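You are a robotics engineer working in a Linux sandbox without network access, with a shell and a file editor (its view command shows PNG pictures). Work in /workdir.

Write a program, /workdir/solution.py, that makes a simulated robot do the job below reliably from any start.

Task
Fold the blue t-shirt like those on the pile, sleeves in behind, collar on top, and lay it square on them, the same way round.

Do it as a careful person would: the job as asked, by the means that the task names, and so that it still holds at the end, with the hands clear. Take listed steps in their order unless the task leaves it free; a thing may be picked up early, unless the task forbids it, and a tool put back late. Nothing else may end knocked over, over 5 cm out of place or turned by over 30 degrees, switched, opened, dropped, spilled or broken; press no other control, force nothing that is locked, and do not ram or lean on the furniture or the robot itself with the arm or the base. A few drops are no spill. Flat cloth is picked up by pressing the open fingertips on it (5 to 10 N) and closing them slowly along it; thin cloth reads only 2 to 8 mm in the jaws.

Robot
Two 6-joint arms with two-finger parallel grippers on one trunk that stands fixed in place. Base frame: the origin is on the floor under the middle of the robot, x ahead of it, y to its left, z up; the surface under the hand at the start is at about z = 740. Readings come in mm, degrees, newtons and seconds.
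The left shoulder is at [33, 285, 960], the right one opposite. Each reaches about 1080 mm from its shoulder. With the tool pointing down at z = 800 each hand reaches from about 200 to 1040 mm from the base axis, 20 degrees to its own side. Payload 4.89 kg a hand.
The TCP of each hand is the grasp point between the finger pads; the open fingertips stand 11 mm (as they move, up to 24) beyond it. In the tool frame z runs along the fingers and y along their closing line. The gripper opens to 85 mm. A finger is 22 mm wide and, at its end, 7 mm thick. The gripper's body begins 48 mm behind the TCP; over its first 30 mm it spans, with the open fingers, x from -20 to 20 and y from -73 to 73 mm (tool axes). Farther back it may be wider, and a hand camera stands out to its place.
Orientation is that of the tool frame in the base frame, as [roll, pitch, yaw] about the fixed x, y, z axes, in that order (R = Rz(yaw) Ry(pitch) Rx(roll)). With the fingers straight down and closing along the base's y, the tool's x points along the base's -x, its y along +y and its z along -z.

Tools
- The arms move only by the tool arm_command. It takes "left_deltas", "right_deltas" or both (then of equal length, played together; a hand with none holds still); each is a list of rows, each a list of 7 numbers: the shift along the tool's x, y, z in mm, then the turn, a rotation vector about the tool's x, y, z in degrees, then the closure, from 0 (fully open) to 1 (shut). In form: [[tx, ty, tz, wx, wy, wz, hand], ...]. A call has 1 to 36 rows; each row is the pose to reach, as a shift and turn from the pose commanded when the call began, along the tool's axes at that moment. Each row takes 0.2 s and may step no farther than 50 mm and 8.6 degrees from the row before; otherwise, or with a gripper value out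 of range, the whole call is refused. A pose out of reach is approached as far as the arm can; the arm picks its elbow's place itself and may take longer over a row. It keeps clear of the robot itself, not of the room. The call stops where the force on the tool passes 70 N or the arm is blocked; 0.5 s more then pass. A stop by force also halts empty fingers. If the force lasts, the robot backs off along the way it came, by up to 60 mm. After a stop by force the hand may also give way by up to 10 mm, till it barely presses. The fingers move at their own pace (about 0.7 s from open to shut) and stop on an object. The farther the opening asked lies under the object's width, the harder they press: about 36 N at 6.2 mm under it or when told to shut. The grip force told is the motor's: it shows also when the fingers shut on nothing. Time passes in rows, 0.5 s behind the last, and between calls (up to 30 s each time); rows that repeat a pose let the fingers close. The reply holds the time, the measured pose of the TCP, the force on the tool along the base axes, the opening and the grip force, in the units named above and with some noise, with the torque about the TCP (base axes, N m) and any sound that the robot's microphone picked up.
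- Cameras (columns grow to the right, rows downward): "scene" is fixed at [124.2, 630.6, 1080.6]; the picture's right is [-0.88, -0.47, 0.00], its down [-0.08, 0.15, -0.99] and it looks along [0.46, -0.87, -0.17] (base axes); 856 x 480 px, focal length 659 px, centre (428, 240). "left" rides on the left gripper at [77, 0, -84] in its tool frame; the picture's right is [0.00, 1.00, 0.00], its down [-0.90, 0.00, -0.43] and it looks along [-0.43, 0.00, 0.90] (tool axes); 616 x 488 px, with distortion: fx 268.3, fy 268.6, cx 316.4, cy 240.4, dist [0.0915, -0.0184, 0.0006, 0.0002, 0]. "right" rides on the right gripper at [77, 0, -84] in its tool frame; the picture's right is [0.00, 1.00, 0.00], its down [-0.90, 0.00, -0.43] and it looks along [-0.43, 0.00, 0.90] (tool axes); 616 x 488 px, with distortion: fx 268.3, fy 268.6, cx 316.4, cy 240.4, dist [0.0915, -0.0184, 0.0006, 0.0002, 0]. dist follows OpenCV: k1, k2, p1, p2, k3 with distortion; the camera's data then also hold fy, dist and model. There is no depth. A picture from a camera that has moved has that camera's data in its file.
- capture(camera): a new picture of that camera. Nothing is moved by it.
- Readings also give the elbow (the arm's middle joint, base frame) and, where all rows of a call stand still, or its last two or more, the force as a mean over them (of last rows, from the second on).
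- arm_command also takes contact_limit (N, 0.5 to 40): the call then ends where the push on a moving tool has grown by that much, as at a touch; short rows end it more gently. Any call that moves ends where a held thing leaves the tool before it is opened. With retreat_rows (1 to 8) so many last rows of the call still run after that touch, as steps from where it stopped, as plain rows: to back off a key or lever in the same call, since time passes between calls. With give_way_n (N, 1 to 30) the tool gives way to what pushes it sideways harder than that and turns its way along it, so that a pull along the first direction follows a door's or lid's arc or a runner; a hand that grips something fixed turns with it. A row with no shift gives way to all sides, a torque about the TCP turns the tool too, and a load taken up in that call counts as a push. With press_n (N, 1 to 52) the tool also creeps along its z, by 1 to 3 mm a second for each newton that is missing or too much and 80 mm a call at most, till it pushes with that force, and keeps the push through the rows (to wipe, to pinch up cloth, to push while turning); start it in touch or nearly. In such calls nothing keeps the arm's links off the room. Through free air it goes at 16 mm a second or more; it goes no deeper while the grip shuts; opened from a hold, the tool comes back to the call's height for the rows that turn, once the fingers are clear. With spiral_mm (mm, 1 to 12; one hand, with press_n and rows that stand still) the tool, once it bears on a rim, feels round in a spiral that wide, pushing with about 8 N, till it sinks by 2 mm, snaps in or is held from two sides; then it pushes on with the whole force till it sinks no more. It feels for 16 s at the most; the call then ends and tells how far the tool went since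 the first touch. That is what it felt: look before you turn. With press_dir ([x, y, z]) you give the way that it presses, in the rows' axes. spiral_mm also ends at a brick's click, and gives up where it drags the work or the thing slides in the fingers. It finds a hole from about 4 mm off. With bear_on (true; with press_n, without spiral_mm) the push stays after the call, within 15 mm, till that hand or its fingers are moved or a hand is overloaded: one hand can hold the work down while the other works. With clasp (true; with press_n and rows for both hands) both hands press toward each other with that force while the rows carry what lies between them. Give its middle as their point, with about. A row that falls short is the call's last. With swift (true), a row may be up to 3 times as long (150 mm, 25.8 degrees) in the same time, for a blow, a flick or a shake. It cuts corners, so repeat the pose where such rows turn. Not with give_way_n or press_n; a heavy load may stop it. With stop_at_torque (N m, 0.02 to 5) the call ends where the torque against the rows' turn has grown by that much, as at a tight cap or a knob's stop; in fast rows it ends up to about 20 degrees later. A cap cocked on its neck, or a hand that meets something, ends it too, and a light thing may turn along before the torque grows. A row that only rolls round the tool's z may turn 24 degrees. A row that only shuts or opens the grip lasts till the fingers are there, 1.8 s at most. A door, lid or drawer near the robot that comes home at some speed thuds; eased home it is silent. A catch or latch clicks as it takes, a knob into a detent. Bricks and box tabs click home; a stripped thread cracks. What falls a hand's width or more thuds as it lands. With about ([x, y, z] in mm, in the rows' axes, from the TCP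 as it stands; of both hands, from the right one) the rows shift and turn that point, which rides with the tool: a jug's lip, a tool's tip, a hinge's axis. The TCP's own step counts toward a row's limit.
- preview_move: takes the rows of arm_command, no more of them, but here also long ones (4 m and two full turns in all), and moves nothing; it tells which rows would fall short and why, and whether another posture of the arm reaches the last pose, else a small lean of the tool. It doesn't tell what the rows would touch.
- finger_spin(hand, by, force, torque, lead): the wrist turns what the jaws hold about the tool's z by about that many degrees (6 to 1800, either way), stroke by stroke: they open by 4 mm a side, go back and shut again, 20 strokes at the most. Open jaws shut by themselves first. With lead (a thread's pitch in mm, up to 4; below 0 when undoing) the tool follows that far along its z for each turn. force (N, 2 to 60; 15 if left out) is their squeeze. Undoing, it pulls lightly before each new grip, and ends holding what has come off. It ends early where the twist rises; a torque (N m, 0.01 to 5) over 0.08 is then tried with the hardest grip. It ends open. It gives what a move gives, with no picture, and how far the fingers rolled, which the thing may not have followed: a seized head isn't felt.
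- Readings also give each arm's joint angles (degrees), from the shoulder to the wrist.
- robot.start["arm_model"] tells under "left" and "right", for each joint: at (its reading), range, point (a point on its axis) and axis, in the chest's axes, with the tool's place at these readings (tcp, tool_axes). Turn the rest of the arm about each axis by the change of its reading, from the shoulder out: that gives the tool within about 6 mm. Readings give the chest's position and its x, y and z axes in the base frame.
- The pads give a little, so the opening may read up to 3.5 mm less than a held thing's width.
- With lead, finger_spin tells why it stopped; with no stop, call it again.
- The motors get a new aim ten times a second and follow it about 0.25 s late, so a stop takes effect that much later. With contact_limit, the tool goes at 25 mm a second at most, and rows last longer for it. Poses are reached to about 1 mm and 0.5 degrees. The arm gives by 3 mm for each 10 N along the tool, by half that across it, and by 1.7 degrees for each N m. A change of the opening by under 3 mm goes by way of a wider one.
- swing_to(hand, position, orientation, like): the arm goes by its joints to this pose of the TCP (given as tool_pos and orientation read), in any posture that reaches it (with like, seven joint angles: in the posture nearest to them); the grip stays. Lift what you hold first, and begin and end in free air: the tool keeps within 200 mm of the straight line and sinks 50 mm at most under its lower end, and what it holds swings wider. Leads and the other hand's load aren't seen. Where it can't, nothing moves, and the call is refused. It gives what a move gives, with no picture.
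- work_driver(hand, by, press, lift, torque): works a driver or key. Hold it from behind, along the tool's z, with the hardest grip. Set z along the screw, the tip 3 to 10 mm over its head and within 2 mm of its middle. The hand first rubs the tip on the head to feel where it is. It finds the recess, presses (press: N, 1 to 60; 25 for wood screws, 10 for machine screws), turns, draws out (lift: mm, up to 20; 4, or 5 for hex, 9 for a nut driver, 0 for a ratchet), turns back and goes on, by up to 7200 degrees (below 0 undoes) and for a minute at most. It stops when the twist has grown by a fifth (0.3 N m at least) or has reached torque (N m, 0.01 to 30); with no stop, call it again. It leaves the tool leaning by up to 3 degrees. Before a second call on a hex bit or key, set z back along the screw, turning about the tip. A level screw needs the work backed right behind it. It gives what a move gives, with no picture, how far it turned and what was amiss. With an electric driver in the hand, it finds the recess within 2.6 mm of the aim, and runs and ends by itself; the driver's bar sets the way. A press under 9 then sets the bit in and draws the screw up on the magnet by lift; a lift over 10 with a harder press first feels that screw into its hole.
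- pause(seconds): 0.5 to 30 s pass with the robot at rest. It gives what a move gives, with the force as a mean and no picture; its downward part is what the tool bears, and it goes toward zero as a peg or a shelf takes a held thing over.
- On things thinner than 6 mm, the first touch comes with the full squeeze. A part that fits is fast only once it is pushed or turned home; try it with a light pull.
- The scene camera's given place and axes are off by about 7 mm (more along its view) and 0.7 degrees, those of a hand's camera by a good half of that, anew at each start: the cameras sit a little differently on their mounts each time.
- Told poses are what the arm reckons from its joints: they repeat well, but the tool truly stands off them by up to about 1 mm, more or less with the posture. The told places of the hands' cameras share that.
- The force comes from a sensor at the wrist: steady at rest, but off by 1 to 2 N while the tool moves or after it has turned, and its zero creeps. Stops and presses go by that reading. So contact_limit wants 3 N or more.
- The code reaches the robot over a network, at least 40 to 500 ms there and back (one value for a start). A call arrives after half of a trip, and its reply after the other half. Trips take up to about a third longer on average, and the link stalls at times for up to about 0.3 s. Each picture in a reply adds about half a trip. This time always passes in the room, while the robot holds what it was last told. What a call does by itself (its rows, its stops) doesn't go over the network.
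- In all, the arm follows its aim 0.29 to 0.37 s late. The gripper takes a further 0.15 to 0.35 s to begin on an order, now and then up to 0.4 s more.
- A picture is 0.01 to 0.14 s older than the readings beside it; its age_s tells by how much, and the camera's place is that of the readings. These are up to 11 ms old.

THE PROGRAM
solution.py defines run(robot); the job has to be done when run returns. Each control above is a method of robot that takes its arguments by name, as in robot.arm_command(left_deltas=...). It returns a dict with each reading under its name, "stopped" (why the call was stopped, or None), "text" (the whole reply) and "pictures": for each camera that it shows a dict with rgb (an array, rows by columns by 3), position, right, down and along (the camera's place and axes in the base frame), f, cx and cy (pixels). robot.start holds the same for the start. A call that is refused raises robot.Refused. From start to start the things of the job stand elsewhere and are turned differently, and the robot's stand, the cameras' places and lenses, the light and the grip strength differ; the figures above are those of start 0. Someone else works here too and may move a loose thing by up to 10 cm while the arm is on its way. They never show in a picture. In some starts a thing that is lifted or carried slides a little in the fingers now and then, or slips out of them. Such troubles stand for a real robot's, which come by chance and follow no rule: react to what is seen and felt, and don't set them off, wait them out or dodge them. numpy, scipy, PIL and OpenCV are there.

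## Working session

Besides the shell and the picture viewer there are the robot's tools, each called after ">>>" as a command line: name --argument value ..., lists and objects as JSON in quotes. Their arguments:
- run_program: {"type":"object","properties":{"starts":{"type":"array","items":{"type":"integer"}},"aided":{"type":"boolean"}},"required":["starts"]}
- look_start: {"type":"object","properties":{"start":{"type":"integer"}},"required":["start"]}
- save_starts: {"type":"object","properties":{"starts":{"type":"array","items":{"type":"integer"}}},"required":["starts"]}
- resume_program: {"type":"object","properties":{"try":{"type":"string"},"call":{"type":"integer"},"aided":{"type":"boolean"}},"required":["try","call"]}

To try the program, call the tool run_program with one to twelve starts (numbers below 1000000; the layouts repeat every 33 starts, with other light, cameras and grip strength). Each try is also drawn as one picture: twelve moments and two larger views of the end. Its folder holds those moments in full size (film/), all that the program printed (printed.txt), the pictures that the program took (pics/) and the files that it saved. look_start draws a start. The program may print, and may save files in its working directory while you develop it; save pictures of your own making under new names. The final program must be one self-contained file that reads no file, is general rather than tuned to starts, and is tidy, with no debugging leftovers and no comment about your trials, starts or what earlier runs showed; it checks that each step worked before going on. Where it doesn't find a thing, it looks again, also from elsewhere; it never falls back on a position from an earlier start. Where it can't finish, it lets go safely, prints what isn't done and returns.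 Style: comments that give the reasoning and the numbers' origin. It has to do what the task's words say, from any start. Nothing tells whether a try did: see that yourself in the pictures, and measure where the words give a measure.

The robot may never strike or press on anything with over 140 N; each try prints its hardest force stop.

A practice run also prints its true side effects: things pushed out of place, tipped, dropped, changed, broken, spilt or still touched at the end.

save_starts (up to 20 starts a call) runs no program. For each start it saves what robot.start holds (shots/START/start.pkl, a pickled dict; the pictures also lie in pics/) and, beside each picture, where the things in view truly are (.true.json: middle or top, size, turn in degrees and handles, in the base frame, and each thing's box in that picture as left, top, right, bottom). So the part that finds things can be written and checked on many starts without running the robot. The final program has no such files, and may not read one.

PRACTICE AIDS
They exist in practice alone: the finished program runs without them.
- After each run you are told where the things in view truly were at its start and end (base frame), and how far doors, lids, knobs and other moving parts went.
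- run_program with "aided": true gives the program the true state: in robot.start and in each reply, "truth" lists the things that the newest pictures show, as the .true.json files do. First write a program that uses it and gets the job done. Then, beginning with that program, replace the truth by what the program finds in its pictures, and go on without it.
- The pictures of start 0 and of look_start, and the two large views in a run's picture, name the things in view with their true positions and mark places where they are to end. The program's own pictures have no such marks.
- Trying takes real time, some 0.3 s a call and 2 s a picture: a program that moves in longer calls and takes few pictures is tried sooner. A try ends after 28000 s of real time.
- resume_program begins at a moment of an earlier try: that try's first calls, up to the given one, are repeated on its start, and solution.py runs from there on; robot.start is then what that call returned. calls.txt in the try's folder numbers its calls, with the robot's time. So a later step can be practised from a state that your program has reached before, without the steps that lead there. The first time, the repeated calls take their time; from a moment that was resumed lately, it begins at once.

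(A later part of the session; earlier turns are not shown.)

```bash
cd /workdir/dev; ls; wc -l p*.py; cat p0_head.py p6_hold.py
```

```text
dbg.py
e20.py
e21.py
e22.py
ecommon.py
ed.py
fake.py
load.py
mk.sh
old
old27
p0_head.py
p1_arm.py
p2_move.py
p3_see.py
p4_scene.py
p5_shirt.py
p6_hold.py
p7_job.py
   80 p0_head.py
   65 p1_arm.py
  230 p2_move.py
  141 p3_see.py
   90 p4_scene.py
   98 p5_shirt.py
  240 p6_hold.py
  425 p7_job.py
 1369 total
from collections import namedtuple
from itertools import combinations, product
from operator import itemgetter

import numpy as np
import cv2
from scipy import ndimage
from scipy.optimize import least_squares
from scipy.spatial import cKDTree
from scipy.spatial.transform import Rotation

HANDS = ("left", "right")
UP = np.array([0.0, 0.0, 1.0])
TABLE = 740.0       # height of the table, from the robot's description
TIP = 24.0          # shut fingertips stand this far beyond the TCP
FULL_OPEN = 85.0
CAMERA = np.array([77.0, 0.0, -84.0])       # a hand's camera, in tool axes from the TCP


def unit(v):
    v = np.asarray(v, float)
    return v / np.maximum(np.linalg.norm(v, axis=-1, keepdims=True), 1e-9)


def heading(degrees):
    return np.stack([np.cos(np.radians(degrees)), np.sin(np.radians(degrees))], -1)


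def bearing(v):
    return float(np.degrees(np.arctan2(v[1], v[0])))


def cross(a, b):
    return a[..., 0] * b[..., 1] - a[..., 1] * b[..., 0]


def wrap(degrees, period=360.0):
    return (degrees + period / 2) % period - period / 2


def at(xy, height):
    """The point so high over the table."""
    return np.array([xy[0], xy[1], TABLE + height])


def mirrored(u, v):
    return np.array([[u, v], [-u, v]], float)


class Axes:
    """A garment's own axes on the table: u across, v from the collar toward the hem."""

    def __init__(self, origin, collar):
        self.origin, self.collar = np.asarray(origin, float), collar
        self.u, self.v = heading(collar + 90), -heading(collar)

    def world(self, uv):
        uv = np.asarray(uv, float)
        return self.origin + uv[..., :1] * self.u + uv[..., 1:] * self.v

    def local(self, xy):
        return (np.asarray(xy, float) - self.origin) @ np.array([self.u, self.v]).T


class Setback(Exception):
    """A step did not work; the hands let go and the job is taken up afresh."""


def tool_frames(yaw, pitch=0.0, roll=0.0):
    """Tool pointing down, its camera side facing away from `yaw`, closing across `yaw`.
    Pitch swings the fingers toward `yaw` and keeps both tips level; roll swings them sideways."""
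    angles = np.stack(np.broadcast_arrays(yaw, -np.asarray(pitch), roll), -1).astype(float)
    return Rotation.from_euler("ZYX", angles, degrees=True).as_matrix() @ np.diag([-1.0, 1.0, -1.0])


def tip_shortfall(opening):
    """Open fingertips end short of shut ones, by 13 mm at full opening: they swing on links."""
    return 13.0 * (max(opening - 10.0, 0.0) / (FULL_OPEN - 10.0)) ** 2


OPENING = 44.0      # jaws before a pinch: the inner finger INSET inside the edge, the outer one clear of it
INSET = 28.0
LAYER = 0.8         # what one layer of this cloth adds to the jaws' reading
DRAG = 50.0
GRIP_U = 60.0
REACH = 1085.0      # from the shoulder, with the hand in line with the arm and 20 mm to spare
V = dict(hem_in=20, scoop=10, taper=(4, 22), bulge=28, pin=40, tilt=9, trim=2, out=16, wider=0, drag=50)

# The inner finger comes down on `point` and stays there, so that the garment is not dragged; the
# outer one slides in from the bearing `outward`, which may be varied within `turns` to gain reach.
# Tilting the jaws by `scoop` keeps the outer finger on the table beside a thick edge. A good
# pinch holds at least so many `layers`.
Pinch = namedtuple("Pinch", "point outward turns scoop layers opening", defaults=(0.0, 2, OPENING))
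# Where both hands' fingertips go next, at one height or each at its own.
Leg = namedtuple("Leg", "points height kind speed name", defaults=("low", 150.0, None))


class Hold:
    """The planned route on which two hands pinch the cloth, carry it along legs and rise again."""

    def __init__(self, body, pinches, legs, level=0.0, stiff=False, from_here=True):
        self.opening = pinches[0].opening
        self.forward = unit(np.mean(legs[-1].points, 0) - np.mean(legs[-2].points, 0))
        legs = legs + [Leg(legs[-1].points + 25 * self.forward, legs[-1].height + 70)]
        held = np.array([pinch.point for pinch in pinches])
        rough = awkwardness(body, [(held, 0)] + [leg[:2] for leg in legs])

        def planned(k, ways):
            hands, ways = HANDS[::1 - 2 * k], np.array(ways)
            stops = self.stops(hands, held, ways, legs, level)
            for stop, (h, way, pinch) in product(stops[:2], zip(hands, ways, pinches)):
                stop.poses[h][4:] = -pinch.scoop * heading(way)
            shifts = [np.r_[-self.opening / 2 * heading(way), 0] for way in ways]
            stops[1].slides = dict(zip(hands, shifts))
            cost, route = body.plan(stops, from_here)
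            cost += 2 * rough[k] + sum(((way - pinch.outward) / 30) ** 2 for way, pinch in zip(ways, pinches))
            return cost, route, stops, list(zip(hands, shifts, pinches)), k

        best = (np.inf,)
        for k in np.argsort(rough):
            if rough[k] < min(rough) + (3 if best[0] < body.IMPOSSIBLE else 8):
                ways = [self.easiest_way(body, h, pinch) for h, pinch in zip(HANDS[::1 - 2 * k], pinches)]
                best = min(best, planned(k, ways), key=itemgetter(0))
        if 1 <= best[0] / body.IMPOSSIBLE < 6:     # what suits each hand alone may not suit both
            fans = [pinch.outward + np.linspace(*pinch.turns, 3) for pinch in pinches]
            best = min(best, *(planned(best[-1], ways) for ways in product(*fans)), key=itemgetter(0))
        self.cost, self.route, stops, self.pinches, _ = best
        if stiff and self.cost < body.IMPOSSIBLE:
            cost, route = body.plan(self.untwisted(stops, self.route), from_here)
            self.route = route if cost < body.IMPOSSIBLE else self.route
        for stop, poses in self.route:
            for pose in poses.values():     # a leaning fingertip, 22 mm wide, comes down with its corner
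                pose[2] += 11 * np.sin(np.radians(np.linalg.norm(pose[4:]))) * (stop.name in ("down", "laid"))

    @staticmethod
    def easiest_way(body, hand, pinch):
        """A pinching hand can lean only across its closing line, so far away that line must turn."""
        def cost(way):
            tip = at(pinch.point + pinch.opening / 2 * heading(way), 0)
            poses = [np.r_[tip, body.unwound(hand, tip, way + turn), 0, 0] for turn in (90, -90)]
            return (((way - pinch.outward) / 30) ** 2
                    + 2 * min(body.choices(hand, Stop(None, "pinch"), pose)[0][0] for pose in poses))

        return min(pinch.outward + np.arange(min(pinch.turns), max(pinch.turns) + 1, 12), key=cost)

    def stops(self, hands, held, ways, legs, level):
        """Both hands turn with the line between them, and never the way round that crosses the arms."""
        sides = np.array([1, -1] if hands == HANDS else [-1, 1])

        def stop(points, height, turn, *rest):
            places = zip(hands, points, height + np.zeros(2), ways + 90 + turn)
            return Stop({h: np.r_[at(p, z), yaw, 0, 0] for h, p, z, yaw in places}, *rest)

        def state(points, height):
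            line = sides @ points
            return np.r_[np.mean(points, 0), 90 + wrap(bearing(line) - 90), np.linalg.norm(line), height + np.zeros(2)]

        jaws = held + self.opening / 2 * heading(ways)
        stops = [stop(jaws, level + 90, 0, "pinch", 230.0, "over"),
                 stop(jaws, level + 3 - tip_shortfall(self.opening), 0, "pinch", 120.0, "down")]
        first = before = state(held, level)
        for leg in legs:
            after = state(leg.points, leg.height)
            for step in np.linspace(before, after, int(abs(after[2] - before[2]) // 22) + 2)[1:]:
                points = step[:2] + np.outer(sides, heading(step[2])) * step[3] / 2
                stops.append(stop(points, step[4:], step[2] - first[2], leg.kind, leg.speed))
            stops[-1].name, before = leg.name, after
        return stops

    def width(self):
        left, right = (self.route[-1][1][h][:3] for h in HANDS)
        return np.linalg.norm(left - right)

    def narrow(self, width, until=None):
        """Bring the hands to no more than this far apart, up to the waypoint of that name."""
        for stop, poses in self.route:
            line = poses["left"][:3] - poses["right"][:3]
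            step = unit(line) * max(np.linalg.norm(line) - width, 0) / 2
            poses["left"][:3] -= step
            poses["right"][:3] += step
            if until and stop.name == until:
                break

    @staticmethod
    def untwisted(stops, route):
        """A thick packet would be wrung if the hands pitched while they hold it, so they wish for
        the pitch that the hardest waypoint needs from the pinch on."""
        for h in HANDS:
            pitch = max((poses[h][4:] @ heading(poses[h][3]) for stop, poses in route if stop.poses), key=abs)
            for stop, poses in route:
                if stop.poses:
                    stop.poses[h][4:] += pitch * heading(poses[h][3])
        return stops


def awkwardness(body, path):
    """A quick guess at what a hold costs, for each way of sharing it between the hands. `path`
    lists (pair of points, height); the pairs may be whole arrays of candidates."""
    bases = np.array([body.arms[h].base[:2] for h in HANDS])
    costs = [0.0, 0.0]
    for k, order in enumerate((1, -1)):
        for points, height in path:
            points = points[..., ::order, :]
            # Upright hands reach 920 mm and leaning ones 1060, less above the shoulders.
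            far = np.linalg.norm(points - bases, axis=-1) + 0.15 * np.maximum(height - 220, 0)
            reach = np.maximum([(far - 860) / 100, (far - 1020) / 15, (380 - points[..., 0]) / 70], 0)
            uncrossed = cross(unit(points - bases), unit(points[..., :1, :] - points[..., 1:, :])).max(-1)
            costs[k] = costs[k] + ((reach ** 2).sum((0, -1)) + (np.maximum(0.8 - uncrossed, 0) / 0.3) ** 2) / len(path)
    return costs


def laying(body, pinches, ends, way, hang):
    """Lift cloth until it hangs free, `hang` below each hand, and draw it down along `way`. The
    hands go DRAG farther than they sink, so that what already lies on the table is pulled smooth.
    A hand that cannot reach back so far begins later, but still behind its part of the cloth."""
    hang = hang + np.zeros(2)
    start = ends - (hang[:, None] + DRAG) * way
    bases = np.array([arm.base for arm in body.arms.values()]) - TABLE * UP
    bases = min((bases, bases[::-1]), key=lambda pair: np.linalg.norm(start - pair[:, :2], axis=1).max())
    latest = DRAG - 15 + hang.max() - hang

    def aloft(gone, height, name=None):
        ways = np.linspace(gone, np.maximum(gone, latest), 20)
        points = start + ways[..., None] * way
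        beyond = np.hypot(np.linalg.norm(points - bases[:, :2], axis=-1), height - bases[:, 2]) > REACH
        return Leg(points[np.minimum(beyond.sum(0), 19), [0, 1]], height, "free", 230.0, name)

    low = Leg(ends - (70 + 0.7 * DRAG) * way, 55, speed=230.0)
    return pinches, [Leg(np.array([pinch.point for pinch in pinches]), 100, speed=200.0),
                     aloft(0 * hang, hang + 20, "hung"), aloft(25 + 0 * hang, hang - 15),
                     aloft(25 + (hang - 80) / 4, hang - 15 - (hang - 70) / 4),
                     low, Leg(ends, 8, speed=120.0, name="laid")]


def cuff_pinch(axes, corner, turns):
    side = np.sign(corner[0])
    return Pinch(axes.world(corner + [-side * INSET, 4]), bearing(side * axes.u), side * np.array(turns))


def side_points(side):
    """Where a hold by cuff and hem corner sits, in the flat shirt's axes."""
    return np.array([CUFF - [12, 3], HEM - 10]) * [side, 1]


def side_lay(body, axes, corners, place, side):
    """Take the shirt by the two corners of a side, and lay these at the given side of `place`.
    What the pinches gather up brings the shirt 18 mm after the hands and 10 mm toward the hem."""
    cuff = cuff_pinch(axes, corners[0], (-72, 36))
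    diagonal = unit(np.sign(corners[0, 0]) * axes.u + axes.v)
    hem = Pinch(axes.world(corners[1]) - INSET * diagonal, bearing(diagonal), (-48, 60))
    held = side_points(1) + np.array([(0, -0.5), (0, 0.5)]) * V["wider"]
    return laying(body, [cuff, hem], place.world((held - [18, 10]) * [side, 1]), side * place.u, held[:, 0] + CUFF[0] - 10)


def turning(starts, ends, drop):
    """Turn an edge over. The hands go straight up to above the fold and straight down again, so that
    the cloth always hangs slack from them and what lies on the table is not pulled along."""
    way = np.linalg.norm(ends - starts, axis=1)
    return [Leg(starts + part * (ends - starts), part * drop + rise * way, name=name) for part, rise, name in
            ((0.15, 0.2, None), (0.42, 0.42, None), (0.58, 0.42, None), (0.85, 0.17, None), (1.0, 0.0, "laid"))]


def fold_line(v, width):
    """How far from the middle a side is folded. The fold runs narrower toward the hem, so that the
    lower half later hides behind the upper."""
    return width / 2 - np.interp(v, (CUFF[1], HEM[1]), V["taper"])


def side_fold(axes, corners, width):
    """Sleeve and hem corner go in together; the bend itself takes up about 12 mm. Neither outer
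    finger may come from the other hand's side: it would gather up the cloth between the hands."""
    side = np.sign(corners[0, 0])
    pinches = [cuff_pinch(axes, corners[0], (-36, 24)),
               Pinch(axes.world(corners[1] - [side * INSET, 18]), bearing(side * axes.u), (0, 36 * side))]
    starts = np.array([pinch.point for pinch in pinches])
    u, v = axes.local(starts).T
    ends = np.column_stack([side * (2 * fold_line(v, width) + 12) - u, v + [5, -5]])
    return pinches, turning(starts, axes.world(ends), 12)


def near_side(axes):
    """The side of a flat shirt that lies toward the robot."""
    return 1 if axes.u @ axes.world((0, HEM[1] / 2)) < 0 else -1


def sliding(axes, way):
    """Shut fingertips on the folded near side draw the shirt along: it slips more easily on the table
    than under them."""
    side = near_side(axes)
    points = axes.world([(side * 60, 70), (side * 45, 390)])
    presses = [Pinch(p, bearing(p) + 90, (-48, 48), layers=0, opening=0.0) for p in points]
    return presses, [Leg(points, 4, "pinch"), Leg(points + side * way * axes.u, 4, "pinch")], 4.0


def hem_fold(axes, hem_points, length):
    """The hem goes up behind the shoulders. The thick bend takes up about 20 mm."""
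    starts = hem_points - [0, INSET]
    ends = np.column_stack([starts[:, 0], 2 * length - starts[:, 1] + 20])
    starts, ends = axes.world(starts), axes.world(ends)
    return [Pinch(p, bearing(axes.v), (-36, 36), V["scoop"], 3) for p in starts], turning(starts, ends, 20), 2.0


def stacking(axes, length, pile, short=0.0):
    """Hang the packet up by its fold, which pins all flaps, set its collar on the pile's collar
    and lower it toward the pile's fold: that turns it face up. `axes` start at its collar."""
    held = axes.world(mirrored(GRIP_U, length - V["pin"]))
    hang = length + 26 - V["pin"]
    over_pile = lambda v: pile.axes.world(mirrored(-GRIP_U, max(v, short - V["out"]) - length / 2))
    legs = [Leg(held - 0.3 * hang * axes.v, 0.68 * hang),
            Leg(held - 0.8 * hang * axes.v, hang + 20),
            Leg(held - 0.8 * hang * axes.v, hang + pile.height + 40, name="hung"),
            Leg(over_pile(-V["out"]), hang + pile.height + 40, speed=180.0, name="above"),
            Leg(over_pile(-V["out"]), hang + pile.height, speed=100.0),
            Leg(over_pile(22 - V["out"]), hang - 12 + pile.height, speed=100.0),
            Leg(over_pile(62 - V["out"] + V["bulge"]), hang - 58 + pile.height, speed=120.0),
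            Leg(over_pile(hang - 76 + V["bulge"]), 70 + pile.height, speed=120.0),
            Leg(over_pile(hang - 22 + max(short - V["out"], 0)), pile.height + 19, speed=120.0, name="laid")]
    return [Pinch(p, bearing(axes.v), (-24, 24), V["tilt"], 6, V["pin"] + 12) for p in held], legs, 5.0, True
```

```bash
cd /workdir/dev; cat p7_job.py; cat e22.py ecommon.py
```

```text
class Job:
    def __init__(self, robot):
        self.robot, self.body = robot, Body(robot)
        self.corrections = {h: np.zeros(6) for h in HANDS}
        self.pile = self.map = self.top = self.room = self.spot = None
        self.home = {h: self.body.pose(h) for h in HANDS}
        self.shirt_near = self.taken_at = self.views = None

    # ---- looking

    def pictures(self):
        return [View(self.robot.capture(camera=h)["pictures"][h], h, self.corrections[h]) for h in HANDS]

    def view(self, target, distance, aside=130.0, apart=0.0, ahead=None, turns=(0, 0)):
        """Both cameras look at `target` (or at points `apart` to each side of it), each from its own side."""
        body = self.body
        ahead = bearing(target) if ahead is None else ahead
        for extra in (0, 60, 120):
            left = heading(ahead + 90)
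            cost, route = body.plan([Stop({h: body.viewpoint(h, at(target + s * apart * left, 0), distance,
                                                             ahead + turn, s * (aside + extra) * left)
                                           for h, s, turn in zip(HANDS, (1, -1), turns)}, "fixed")])
            if cost < body.IMPOSSIBLE:
                self.go(route)
                if min(body.opening.values()) < FULL_OPEN:      # wide fingers hide least, but need room
                    body.grip({h: FULL_OPEN for h in HANDS})
                return self.pictures()
        return []

    def survey(self):
        """Find the blue things, then look at them from several sides: that corrects the cameras'
        places, and gives the pile and the free part of the table."""
        views = self.pictures()
        patch = Patch((650, 0), 800, 4.0)
        for elsewhere in ((600, 0), (550, 350), (550, -350), None):
            blue = opened(np.any([view.colours(patch, 30.0)[1] for view in views], 0), 8)
            blue = patch.xy[blue & (patch.xy[..., 0] > 200)]        # the arms have light blue caps
            if len(blue) > 1000:
                break
            if elsewhere is None:
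                raise Setback("no blue shirts are to be seen")
            views += self.view(np.array(elsewhere, float), 600)
        middle = blue.mean(0)
        ahead = wrap(bearing(np.linalg.eigh(np.cov(blue.T))[1][:, 0]), 180)
        views += self.view(middle + 60 * heading(ahead), 600, 60, 150, ahead)
        for distance, aside, turn in ((430, 20, -80), (430, 60, 75), (380, 0, -150), (380, 0, 0)):
            views += self.view(middle, distance, aside, 150, ahead, (turn, -turn))
        self.corrections = calibrate(views, middle)
        for view in views:
            view.position, view.axes = view.corrected(self.corrections[view.camera])
        self.map = Patch(middle, 800, 4.0)
        pile = find_pile(views, self.map)
        if pile is None:
            raise Setback("the pile of folded shirts is not to be seen")
        self.top = table_top(views, self.map, pile.axes.origin)
        self.note_pile(pile)
        loose = opened(silhouette(views, self.map, 10.0)[0], 3) & (self.room > 0)
        if not blobs(loose, 300):
            raise Setback("no loose shirt is to be seen beside the pile")
        self.shirt_near = self.map.xy[max(blobs(loose, 300), key=np.sum)].mean(0)

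    def note_pile(self, pile):
        """Work out the free table, and the heights that hands and arms must keep above."""
        self.pile, patch = pile, self.map
        under_pile = patch.fill(pile.corners(12))
        free = self.top & ~under_pile
        self.room = (ndimage.distance_transform_edt(free) - ndimage.distance_transform_edt(~free)) * patch.step
        # Whatever is not bare table counts as 70 mm high, except the gap between table and robot.
        behind_edge = np.any([patch.sample(self.top, k * patch.xy) for k in np.linspace(0.3, 0.94, 17)], 0)
        things = cv2.dilate((under_pile | (behind_edge & ~self.top)).astype("u1"), disc(24 / patch.step))
        heights = TABLE + things * max(70.0, pile.height + 10)
        self.body.ground = lambda xy: patch.sample(heights, xy)

    def see_shirt(self, near, distance=560.0, height=4.0):
        """The loose shirt's outline, and whether its print shows."""
        for _ in range(4):
            views = self.views = self.view(near, distance)
            for view in views:
                view.hide(np.array([at(c, h) for c in self.pile.corners(14) for h in (0, self.pile.height)]))
            patch = Patch(near, 480, 2.0)
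            cloth, white, seen = silhouette(views, patch, height)
            cloth = opened(cloth, 2) & (self.map.sample(self.room, patch.xy) > -60)
            found = max(blobs(cloth, 3000), key=np.sum, default=None)
            if found is not None:
                outline = patch.outline(found)
                cut = patch.sample(cv2.dilate((~seen).astype("u1"), disc(3)), outline) > 0
                cut &= ~patch.sample(patch.fill(self.pile.corners(50)), outline)
                near = self.shirt_near = outline.mean(0)
                if cut.sum() < 3:
                    return outline, (white & found).sum() > 500
            distance = min(distance + 80, 700)
        self.shirt_near = None
        raise Setback("the loose shirt is not to be seen")

    # ---- choosing places on the table

    def guess(self, *path):
        return np.minimum(*awkwardness(self.body, path))

    def best_place(self, footprint, guess_for, cost_of):
        """Where to lay something down. All places are rated by room and by a guess at the holds that
        follow; the best are planned in full, the more of them the harder they turn out."""
        def cramped(axes):
            return (np.maximum(45 - self.map.sample(self.room, axes.world(footprint)).min(-1), 0) / 14) ** 2

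        def rated(middle, collar):
            place = Axes(Axes(middle, collar).world(-footprint.mean(0)), collar)
            return 8 * cramped(place) + cost_of(place), middle, place

        cells = self.map.xy[::5, ::5][self.room[::5, ::5] > 130]
        middles, collars = np.repeat(cells, 36, 0), np.tile(np.arange(0.0, 360, 10), len(cells))
        axes = Axes(Axes(middles[:, None], collars[:, None]).world(-footprint.mean(0)), collars[:, None])
        guesses = cramped(axes) + guess_for(axes)
        best = (np.inf,)
        for tried in range(1, 13):
            k = guesses.argmin()
            best = min(best, rated(middles[k], collars[k]), key=itemgetter(0))
            if best[0] < 16 * tried:
                return best[2]
            guesses[(np.linalg.norm(middles - middles[k], axis=1) < 70) & (abs(wrap(collars - collars[k])) < 15)] = np.inf
        for _ in range(3):      # at the limit of reach a small shift or turn may do it
            for step in np.vstack([np.diag([20, 20, 7]), -np.diag([20, 20, 7])]):
                if best[0] > self.body.IMPOSSIBLE:
                    best = min(best, rated(best[1] + step[:2], best[2].collar + step[2]), key=itemgetter(0))
        return best[2]

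    def fold_cost(self, place, from_here=False):
        """What the folds and the way to the pile would cost with the shirt flat in this place, and how far
        it had best be drawn toward the robot once its near side is folded in."""
        (width, length), side = self.pile.size, near_side(place)
        cost = lambda *steps: sum(Hold(self.body, *step[:3], from_here=from_here).cost for step in steps)

        def rest(axes):
            return cost(side_fold(axes, CORNERS * [-side, 1], width), hem_fold(axes, mirrored(GRIP_U, HEM[1]), length),
                        stacking(axes, length, self.pile, self.short(length)))

        best = (rest(place), 0)
        half_folded = np.minimum(PATTERN, (width / 2, np.inf)) * [side, 1]
        rooms = [self.map.sample(self.room, place.world(half_folded + [side * way, 0])).min() for way in range(0, 161, 20)]
        way = 20 * np.sum(np.minimum.accumulate(rooms)[1:] >= min(rooms[0], 30))
        if best[0] > 150 and way:
            best = min(best, (80 + cost(sliding(place, way)) + rest(Axes(place.world((side * way, 0)), place.collar)), way))
        return cost(side_fold(place, CORNERS * [side, 1], width)) + best[0], best[1]

    def short(self, length):
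        """By how much the hands fall short of hanging the packet over the pile's collar."""
        for short in np.arange(0.0, 100, 3):
            points = self.pile.axes.world(mirrored(GRIP_U, short - length / 2 - V["out"]))
            poses = [np.r_[at(p, length + self.pile.height + 26), self.pile.axes.collar + 90, 0, 0] for p in points]
            if all(self.body.choices(h, Stop(None), pose)[0][0] < self.body.IMPOSSIBLE for h, pose in zip(HANDS, poses)):
                return short
        return 0.0

    def choose_spot(self):
        """Where the shirt should lie face down to be folded."""
        length = self.pile.size[1]

        def guess_for(axes):
            sides = [axes.world((CORNERS - [(50, 20), (20, 5)]) * [side, 1]) for side in (1, -1)]
            hung = axes.world(CORNERS * [-1, 1] - [DRAG, 0])
            return (self.guess((hung, 420)) + sum(self.guess((points, 0)) for points in sides)
                    + self.guess(*[(axes.world(mirrored(GRIP_U, v)), 0) for v in (HEM[1] + 30, 80)])
                    + self.guess((axes.world(mirrored(GRIP_U, length)), 0), (self.pile.axes.world(mirrored(-GRIP_U, length)), 0)))

        def cost_of(place):
            # A laid shirt lies up to 5 degrees askew; the folds must be possible either way.
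            askew = [Axes(Axes(place.world(PATTERN.mean(0)), place.collar + a).world(-PATTERN.mean(0)), place.collar + a) for a in (-5, 5)]
            lay = side_lay(self.body, place, CORNERS, place, 1)
            return np.mean([self.fold_cost(p)[0] for p in askew]) + Hold(self.body, *lay, from_here=False).cost

        self.spot = self.best_place(PATTERN[::3], guess_for, cost_of)

    # ---- handling

    def go(self, route, until=None):
        if not self.body.play(route, until):
            raise Setback(f"a move fell short ({self.body.now['stopped'] or 'out of reach'})")

    def take(self, hold):
        body = self.body
        if hold.cost >= body.IMPOSSIBLE:
            raise Setback("the cloth is out of reach")
        body.opening = {h: hold.opening for h in HANDS}
        self.go(hold.route, "over")
        # The force sensors' zero creeps by up to 10 N, and a press goes by their reading.
        idle = self.robot.pause(seconds=0.5)
        self.taken_at = {h: body.pose(h) for h in HANDS}
        self.go(hold.route, "down")
        for h, shift, pinch in hold.pinches:
            self.pinch(h, shift, pinch, idle[h + "_force"][2])

    def pinch(self, hand, shift, pinch, idle_force):
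        """Press the fingertips on and shut them slowly; after a miss, try deeper and harder."""
        body = self.body
        down = body.pose(hand)
        for tries, force in enumerate((7.0, 9.0, 10.0)):
            if tries:
                again = down + np.r_[7 * tries * unit(shift), 0, 0, 0]
                raised = np.r_[30 * UP, 0, 0, 0]
                body.opening[hand] = pinch.opening
                body.command({hand: [body.pose(hand) + raised] * 2 + [again + raised] * 3 + [again + raised / 3, again]})
            body.grip({hand: 0.0}, 6, {hand: shift}, press_n=max(force + idle_force, 1.0), press_dir=(-body.frame(hand)[2]).tolist())
            if body.now[hand + "_gripper_width"] > (pinch.layers - 0.7) * LAYER:
                return
        raise Setback("the cloth could not be pinched")

    def check_held(self):
        """Two layers of this cloth read 1.4 mm or more; empty jaws read 0."""
        if min(self.body.now[h + "_gripper_width"] for h in HANDS) < 0.6:
            raise Setback("a hand holds no cloth")

    def carry(self, hold, until):
        self.go(hold.route, until)
        self.check_held()

    def tauten(self, most):
        """Move the hands apart until the cloth pulls, and give the width at which it is just taut."""
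        body = self.body
        line = body.tip("left") - body.tip("right")
        step = np.r_[unit(line), 0, 0, 0] * (most - np.linalg.norm(line)) / 2
        body.play([(Stop(None, speed=25.0), {h: body.pose(h) + s * step for h, s in zip(HANDS, (1, -1))})], contact_limit=3)
        return np.linalg.norm(body.tip("left") - body.tip("right"))

    def put_down(self, hold):
        """The hands move on while they open, so that the rear finger does not push the cloth back."""
        self.carry(hold, "laid")
        shifts = {h: 15 * np.r_[hold.forward, abs(self.body.frame(h)[2, 1])] for h in HANDS}
        self.body.grip({h: 30.0 for h in HANDS}, 3, shifts)
        self.taken_at = None
        self.go(hold.route)

    def let_go(self):
        """Bring whatever is held back to where it was taken up, and open the fingers low over the table."""
        body = self.body
        if self.taken_at:
            high = {h: np.r_[pose[:2], max(pose[2], body.tip(h)[2]), pose[3:]] for h, pose in self.taken_at.items()}
            low = {h: pose - np.r_[50 * UP, 0, 0, 0] for h, pose in self.taken_at.items()}
            cost, route = body.plan([Stop(high, speed=150.0), Stop(low, speed=120.0)])
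            if cost < body.IMPOSSIBLE:
                body.play(route)
        body.grip({h: OPENING for h in HANDS}, 2)
        self.taken_at = None

    def withdraw(self):
        """Raise the hands and take them to their places at the start: together, or one first."""
        body = self.body
        raised = {h: body.pose(h) + np.r_[max(TABLE + 200 - body.tip(h)[2], 0) * UP, 0, 0, 0] for h in HANDS}
        ways = [[raised, self.home], [self.home]] + [[raised, {**raised, h: self.home[h]}, self.home] for h in HANDS]
        cost, route = min((body.plan([Stop(poses) for poses in way]) for way in ways), key=itemgetter(0))
        if cost < body.IMPOSSIBLE:
            body.play(route)

    # ---- the steps

    def open_out(self, shirt):
        """Hang a crumpled shirt up by its two farthest tips and draw it out on the table."""
        body, tips = self.body, shirt.tips()
        if cross(tips[0] - tips[1], shirt.outline.mean(0) - tips[1]) < 0:
            tips = tips[::-1]       # so the side that lies on top stays on top
        pinches = [Pinch(tip - INSET * heading(shirt.outward(tip)), shirt.outward(tip), (-60, 60)) for tip in tips]
        half = min(np.linalg.norm(tips[0] - tips[1]), 440) / 2
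        # The cloth comes to lie up to 390 mm behind the hands, askew to one side or the other.
        half_print = np.array([(150, -10), (205, 190), (205, 272), (30, 385)], float)
        footprint = resample(np.vstack([half_print, half_print[::-1] * [-1, 1]]), 30)
        lay = lambda place: laying(body, pinches, place.world(mirrored(half, 0)), -place.v, 380.0)

        def onward(axes):
            return 2 * self.guess((axes.world([(170, 100), (130, 330)]), 0), (self.spot.world(side_points(0)), 0))

        def guess_for(axes):
            ends = [(axes.world(mirrored(half, v)), height) for v, height in ((380 + DRAG, 400), (0, 0))]
            return self.guess((tips, 0), *ends) + onward(axes)

        place = self.best_place(footprint, guess_for, lambda p: Hold(body, *lay(p), from_here=False).cost + 8 * onward(p))
        return self.hang_and_lay(Hold(body, *lay(place)), 40, 8)

    def hang_and_lay(self, hold, slack, ease):
        """The route is planned for the widest hold; the cloth is lifted `slack` narrower, then pulled taut."""
        most = hold.width()
        self.take(hold)
        hold.narrow(min(most - slack, np.linalg.norm(self.body.tip("left") - self.body.tip("right"))), "hung")
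        self.carry(hold, "hung")
        hold.narrow(self.tauten(most + ease) - ease)
        self.put_down(hold)
        return np.mean([self.body.tip(h)[:2] for h in HANDS], 0) - 200 * hold.forward

    def lay_by_side(self, shirt, by_left):
        """Hung by the cuff and the hem corner of one side, the shirt and its other sleeve fall straight.
        It is taken by the wearer's left or right as wished, and laid face down, as far as reach allows.
        Gives where it lies then, and whether it was taken by the left."""
        left = -1 if shirt.face_up else 1
        options = []
        for side, toward in product((1, -1), repeat=2):
            hold = Hold(self.body, *side_lay(self.body, shirt.axes, shirt.corners(side), self.spot, toward))
            ends_face_up = shirt.face_up != (side != toward)
            cost = hold.cost + 450 * ((side == left) != by_left) + (400 if side == left else 40) * ends_face_up
            options.append((cost, hold, side == left))
        _, hold, by_left = min(options, key=itemgetter(0))
        return self.hang_and_lay(hold, 45 + V["wider"], 20 - V["wider"] / 2), by_left

    def look(self, near):
        return Shirt(*self.see_shirt(near))

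    def spread(self):
        """Lay the shirt out until it lies flat and face down. A pleat of 15 mm across it takes
        3.5 % off its area; the demands ease a little with each lay."""
        shirt, in_a_row = self.look(self.shirt_near), 0
        for lays in range(V.get("lays", 10)):
            ease = max(lays - 3, 0)
            if (shirt.spread > 0.965 - 0.005 * ease and shirt.flaw() < 25 + 2 * ease and not shirt.face_up
                    and shirt.wrinkles(self.views) < 13.5 + 2 * ease):
                cost, way = self.fold_cost(shirt.axes, True)
                if cost < self.body.IMPOSSIBLE:
                    return shirt, way
            if shirt.spread > 0.55 and min(shirt.disorder(1), shirt.disorder(-1)) < 155:
                near, by_left = self.lay_by_side(shirt, in_a_row < (2 if shirt.spread > 0.935 else 1))
            else:
                near, by_left = self.open_out(shirt), False
            shirt, in_a_row = self.look(near), (in_a_row + 1) * by_left
        raise Setback("the shirt will not lie flat")

    def follow(self, shirt, untouched, height):
        """Look again after a fold; the part of the outline that was left alone tells any shift."""
        outline, face_up = self.see_shirt(shirt.middle, 500.0, height)
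        local = shirt.local()
        return Shirt(outline, face_up, align(local[untouched(*local.T)], outline, shirt.axes, scale=5.0)[0])

    def turn_over(self, step):
        hold = Hold(self.body, *step)
        self.take(hold)
        self.put_down(hold)

    def fold_side(self, shirt, side):
        width = self.pile.size[0]
        self.turn_over(side_fold(shirt.axes, shirt.corners(side), width))
        shirt = self.follow(shirt, lambda u, v: (side * u < 0) | ((side * u < 65) & (v < 100)), 7.0)
        off = [side * shirt.edge((0, v), (side, 0))[0] - fold_line(v, width) for v in range(60, 400, 20)]
        if max(off) > 22 or np.mean(off[:9]) < -18:
            raise Setback("a side did not fold in straight")
        return shirt

    def draw_near(self, shirt, way):
        body, shift = self.body, near_side(shirt.axes) * way * shirt.axes.u
        self.take(Hold(body, *sliding(shirt.axes, way), True))
        self.taken_at = None
        for move in (np.r_[shift, 0], 80 * UP):
            body.grip(dict(body.opening), int(np.linalg.norm(move) // 18), {h: move for h in HANDS})
        moved = Shirt(shirt.outline + shift, False, Axes(shirt.axes.origin + shift, shirt.axes.collar))
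        moved = self.follow(moved, lambda u, v: abs(u) < HEM[0] + 10, 7.0)
        if moved.spread < shirt.spread - 0.04:
            raise Setback("the shirt crumpled as it was drawn nearer")
        return moved

    def fold_hem(self, shirt):
        length = self.pile.size[1] - V["trim"]
        v = shirt.edge((0, 0), (0, 1))[1] - INSET
        across = [shirt.edge((0, v), (side, 0))[0] - side * V["hem_in"] for side in (1, -1)]
        across = np.mean(across) + np.array([0.5, -0.5]) * max(across[0] - across[1], 112)
        self.turn_over(hem_fold(shirt.axes, np.array([shirt.edge((u, 0), (0, 1)) for u in across]), length))
        packet = self.follow(shirt, lambda u, v: v < length - 60, 14.0)
        size = fit_box(packet.outline, packet.axes.collar)[1]
        if abs(size - self.pile.size).max() > 28:
            raise Setback("the hem did not fold up to the pile's size")
        return packet

    def stack(self, packet):
        axes, size = fit_box(packet.outline, packet.axes.collar)
        hold = Hold(self.body, *stacking(Axes(axes.world((0, -size[1] / 2)), axes.collar), size[1], self.pile, self.short(size[1])))
        self.take(hold)
        self.carry(hold, "hung")
        self.carry(hold, "above")
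        self.put_down(hold)

    def pile_views(self):
        near = self.pile.axes.origin
        return self.view(near, 420, ahead=self.pile.axes.collar) + self.view(near, 420, turns=(-70, 70))

    def see_pile(self):
        return Folded(self.pile_views(), self.pile.axes.origin)

    def faults(self):
        """What is amiss with the shirt on the pile. The limits are those of a neat fold."""
        pile, views = self.pile, self.pile_views()
        top = Folded(views, pile.axes.origin)
        if top.height < pile.height + 15:
            raise Setback("the shirt has not come to lie on the pile")
        u, v = pile.axes.local(top.outline).T
        edges = np.array([np.percentile(u, 85), -np.percentile(u, 15), -v.min(), v.max()])
        # A flap low at a side shows only from that side; seen so, a neat side bulges by 6 mm too.
        patch = Patch(pile.axes.origin, 200, 2.0)
        sides = [opened(view.colours(patch, pile.height + 5)[1], 2) & patch.fill(pile.corners(45)) for view in views[:2]]
        juts = [np.max(s * pile.axes.local(patch.xy[cloth])[:, 0], initial=0) - edge - 6 for s, cloth, edge in zip((1, -1), sides, edges)]
        checks = {"its edges lie over 25 mm off the pile's": abs(edges - np.repeat(pile.size / 2, 2)).max() > 25,
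                  "it is not smooth and square": top.fullness < 0.84 or top.height > pile.height + 48,
                  "it does not lie face up, the same way round": (len(top.print) < 0.6 * len(pile.print)
                                                                  or abs(wrap(top.axes.collar - pile.axes.collar)) > 10),
                  "cloth sticks out by over 15 mm": max(juts) > 15}
        return [fault for fault, found in checks.items() if found]

    def attempt(self):
        if self.shirt_near is None:
            self.survey()
            self.choose_spot()
        shirt, way = self.spread()
        self.note_pile(self.see_pile())
        side = near_side(shirt.axes)
        shirt = self.fold_side(shirt, side)
        if way:
            shirt = self.draw_near(shirt, way)
        self.stack(self.fold_hem(self.fold_side(shirt, -side)))
        return self.faults()

    def work(self):
        for _ in range(V.get("attempts", 2)):
            try:
                faults = self.attempt()
                self.withdraw()
                return faults
            except (Setback, self.robot.Refused) as trouble:
                print(f"Setback: {trouble}.")
                self.let_go()
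                self.withdraw()
        return ["the shirt is not folded and stacked"]


def run(robot):
    r=Spy(robot); n=layout(r); rng=np.random.default_rng(n+1); hard=n in(2,7,10,15,22,29,31)
    V.update(lays=8,attempts=1,out=(16,26)[n%2]); LOG("#V",V["out"])
    Dev.vary=lambda s:V.update(wider=int(rng.choice([8,16,24])),drag=50 if hard else int(rng.choice([50,85])))
    Dev(r).work()
import inspect as _insp
R1=lambda v:np.round(np.asarray(v,float)).astype(int).tolist()
def dump(name,**k): _pickle.dump(k,open(name+".pk","wb"))
def why(b,route):
    for i,(st,p) in enumerate(route):
        B=[];out=[]
        for h in HANDS:
            a=b.arms[h]; sp,spin,bend,balls=a.posture(p[h][:3],leaned(p[h][3],p[h][None,4:])); B.append(balls)
            rough=a.side*(p[h][3]-bearing(p[h][:3]-a.base))-12; spin=rough+wrap(spin-rough); up=balls[:,2:-4]
            room=(up[...,2]-Arm.RADII[2:-4]-b.ground(up[...,:2]))[0]; post=(np.hypot(balls[...,0]-a.base[0],balls[...,1])-Arm.RADII-50).min()
            out+=[(h,k,round(float(v))) for k,v in dict(reach=6-sp[0],spin=abs(spin[0])-168,bend=100*(.3-bend[0]),post=-post,**{"room%d"%(room.argmin()+2):3-room.min()}).items() if v>0]
        g=gaps_between(*B)[0,0]
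        if out or g<8: LOG("#why",i,st.name,st.kind,out,"gap %.0f"%g,[R1(p[h]) for h in HANDS])
class Dev(Job):
    def survey(s):
        Job.survey(s); p=s.pile; LOG("#pile",R1(p.axes.origin),round(p.axes.collar,1),R1(p.size),p.height); dump("corr",**s.corrections)
    def choose_spot(s,*a):
        t=_time.process_time(); r=Job.choose_spot(s,*a); LOG("#spot",R1(s.spot.origin),s.spot.collar,"cpu %.1f"%(_time.process_time()-t)); return r
    def take(s,hold):
        LOG("#hold",_insp.stack()[2].function,round(hold.cost,1),"ways",",".join("%s%.0f"%(h[0],wrap(bearing(-x)-p.outward)) for h,x,p in hold.pinches),[(st.name,[R1(p[h]) for h in HANDS]) for st,p in hold.route if st.name in("down","laid")])
        if hold.cost>=1000: why(s.body,hold.route)
        if __import__("os").environ.get("ROUTE")==_insp.stack()[1].function: [print(st.name,st.kind,[R1(p[h]) for h in HANDS]) for st,p in hold.route]
        dump("h%03d"%s.robot.n,pts=[(st.name,[p[h].copy() for h in HANDS]) for st,p in hold.route if st.name in("down","laid")],shifts={h:x for h,x,_ in hold.pinches})
        Job.take(s,hold); LOG("#width",[s.body.now[h+"_gripper_width"] for h in HANDS])
    def tauten(s,most):
        d=lambda:round(np.linalg.norm(s.body.tip("left")-s.body.tip("right"))); a=d(); w=Job.tauten(s,most); LOG("#taut",a,d(),bool(s.body.now["stopped"])); return w
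    def carry(s,hold,until):
        names=[f.function for f in _insp.stack()]
        Job.carry(s,hold,until)
        if "stack" in names: LOG("#"+until,s.robot.n); until=="above" and s.robot.capture(camera="scene")
    def note(s,sh):
        dump("s%03d"%s.robot.n,outline=sh.outline,origin=sh.axes.origin,collar=sh.axes.collar)
        LOG("#shirt",s.robot.n,R1(sh.axes.origin),round(sh.axes.collar,1),"spread %.3f misfit %.1f flaw %.0f"%(sh.spread,getattr(sh,"misfit",0),sh.flaw()),sh.face_up,"L",R1([sh.edge(np.array([u,0]),(0,1))[1] for u in(-50,0,50)]),"W",R1([[sh.edge(np.array([0,v]),(k,0))[0] for k in(-1,1)] for v in(60,120,190,280,370) if v<sh.local()[:,1].max()]))
        return sh
    def look(s,near): sh=Job.look(s,near); LOG("#wr %.1f"%sh.wrinkles(s.views)); return s.note(sh)
    def lay_by_side(s,sh,l):
        global DRAG
        s.vary(); DRAG=V["drag"]; r=Job.lay_by_side(s,sh,l); LOG("#lay","B" if r[1] else "A",V["wider"],V["drag"]); return r
    def vary(s): pass
    def pile_views(s): s.pv=Job.pile_views(s); return s.pv
    def let_go(s): LOG("#!",__import__("sys").exc_info()[1]); Job.let_go(s)
    def follow(s,*a): return s.note(Job.follow(s,*a))
    def faults(s):
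        r=Job.faults(s); LOG("#! faults",r); p=s.pile; f=Folded(s.pv,p.axes.origin)
        LOG("#final",R1(p.axes.local(f.axes.origin)),"ang %.1f"%wrap(f.axes.collar-p.axes.collar),R1(f.size),"h",f.height,"full %.2f"%f.fullness,"print",len(f.print),R1(p.axes.local(f.print.mean(0))) if len(f.print) else None,{k:s.robot.truth["blue t-shirt"][k] for k in("top_z",)} if s.robot.truth else "")
        if s.robot.truth: LOG("#corners",R1(p.axes.local(np.array(s.robot.truth["blue t-shirt"]["own_corners"])[:,:2])),R1(p.axes.local(s.robot.truth["blue t-shirt"]["neck"][:2])))
        s.robot.capture(camera="scene"); return r
HEAPS=[[524,-29],[464,-84],[785,-289],[517,12],[478,-126],[486,-219],[558,-231],[666,-31],[501,-63],[660,-90],[780,-110],[367,-36],[484,-65],[385,-196],[394,-306],[742,133],[494,-42],[529,-119],[567,-41],[486,-29],[429,-45],[587,-160],[629,281],[602,-131],[473,-185],[437,-137],[488,-36],[407,-183],[522,-182],[849,283],[537,-164],[756,-18],[621,-78]]
def layout(r): return int(np.linalg.norm(np.array(HEAPS)-r.truth["blue t-shirt"]["centre"][:2],axis=1).argmin()) if "blue t-shirt" in r.truth else -1
```

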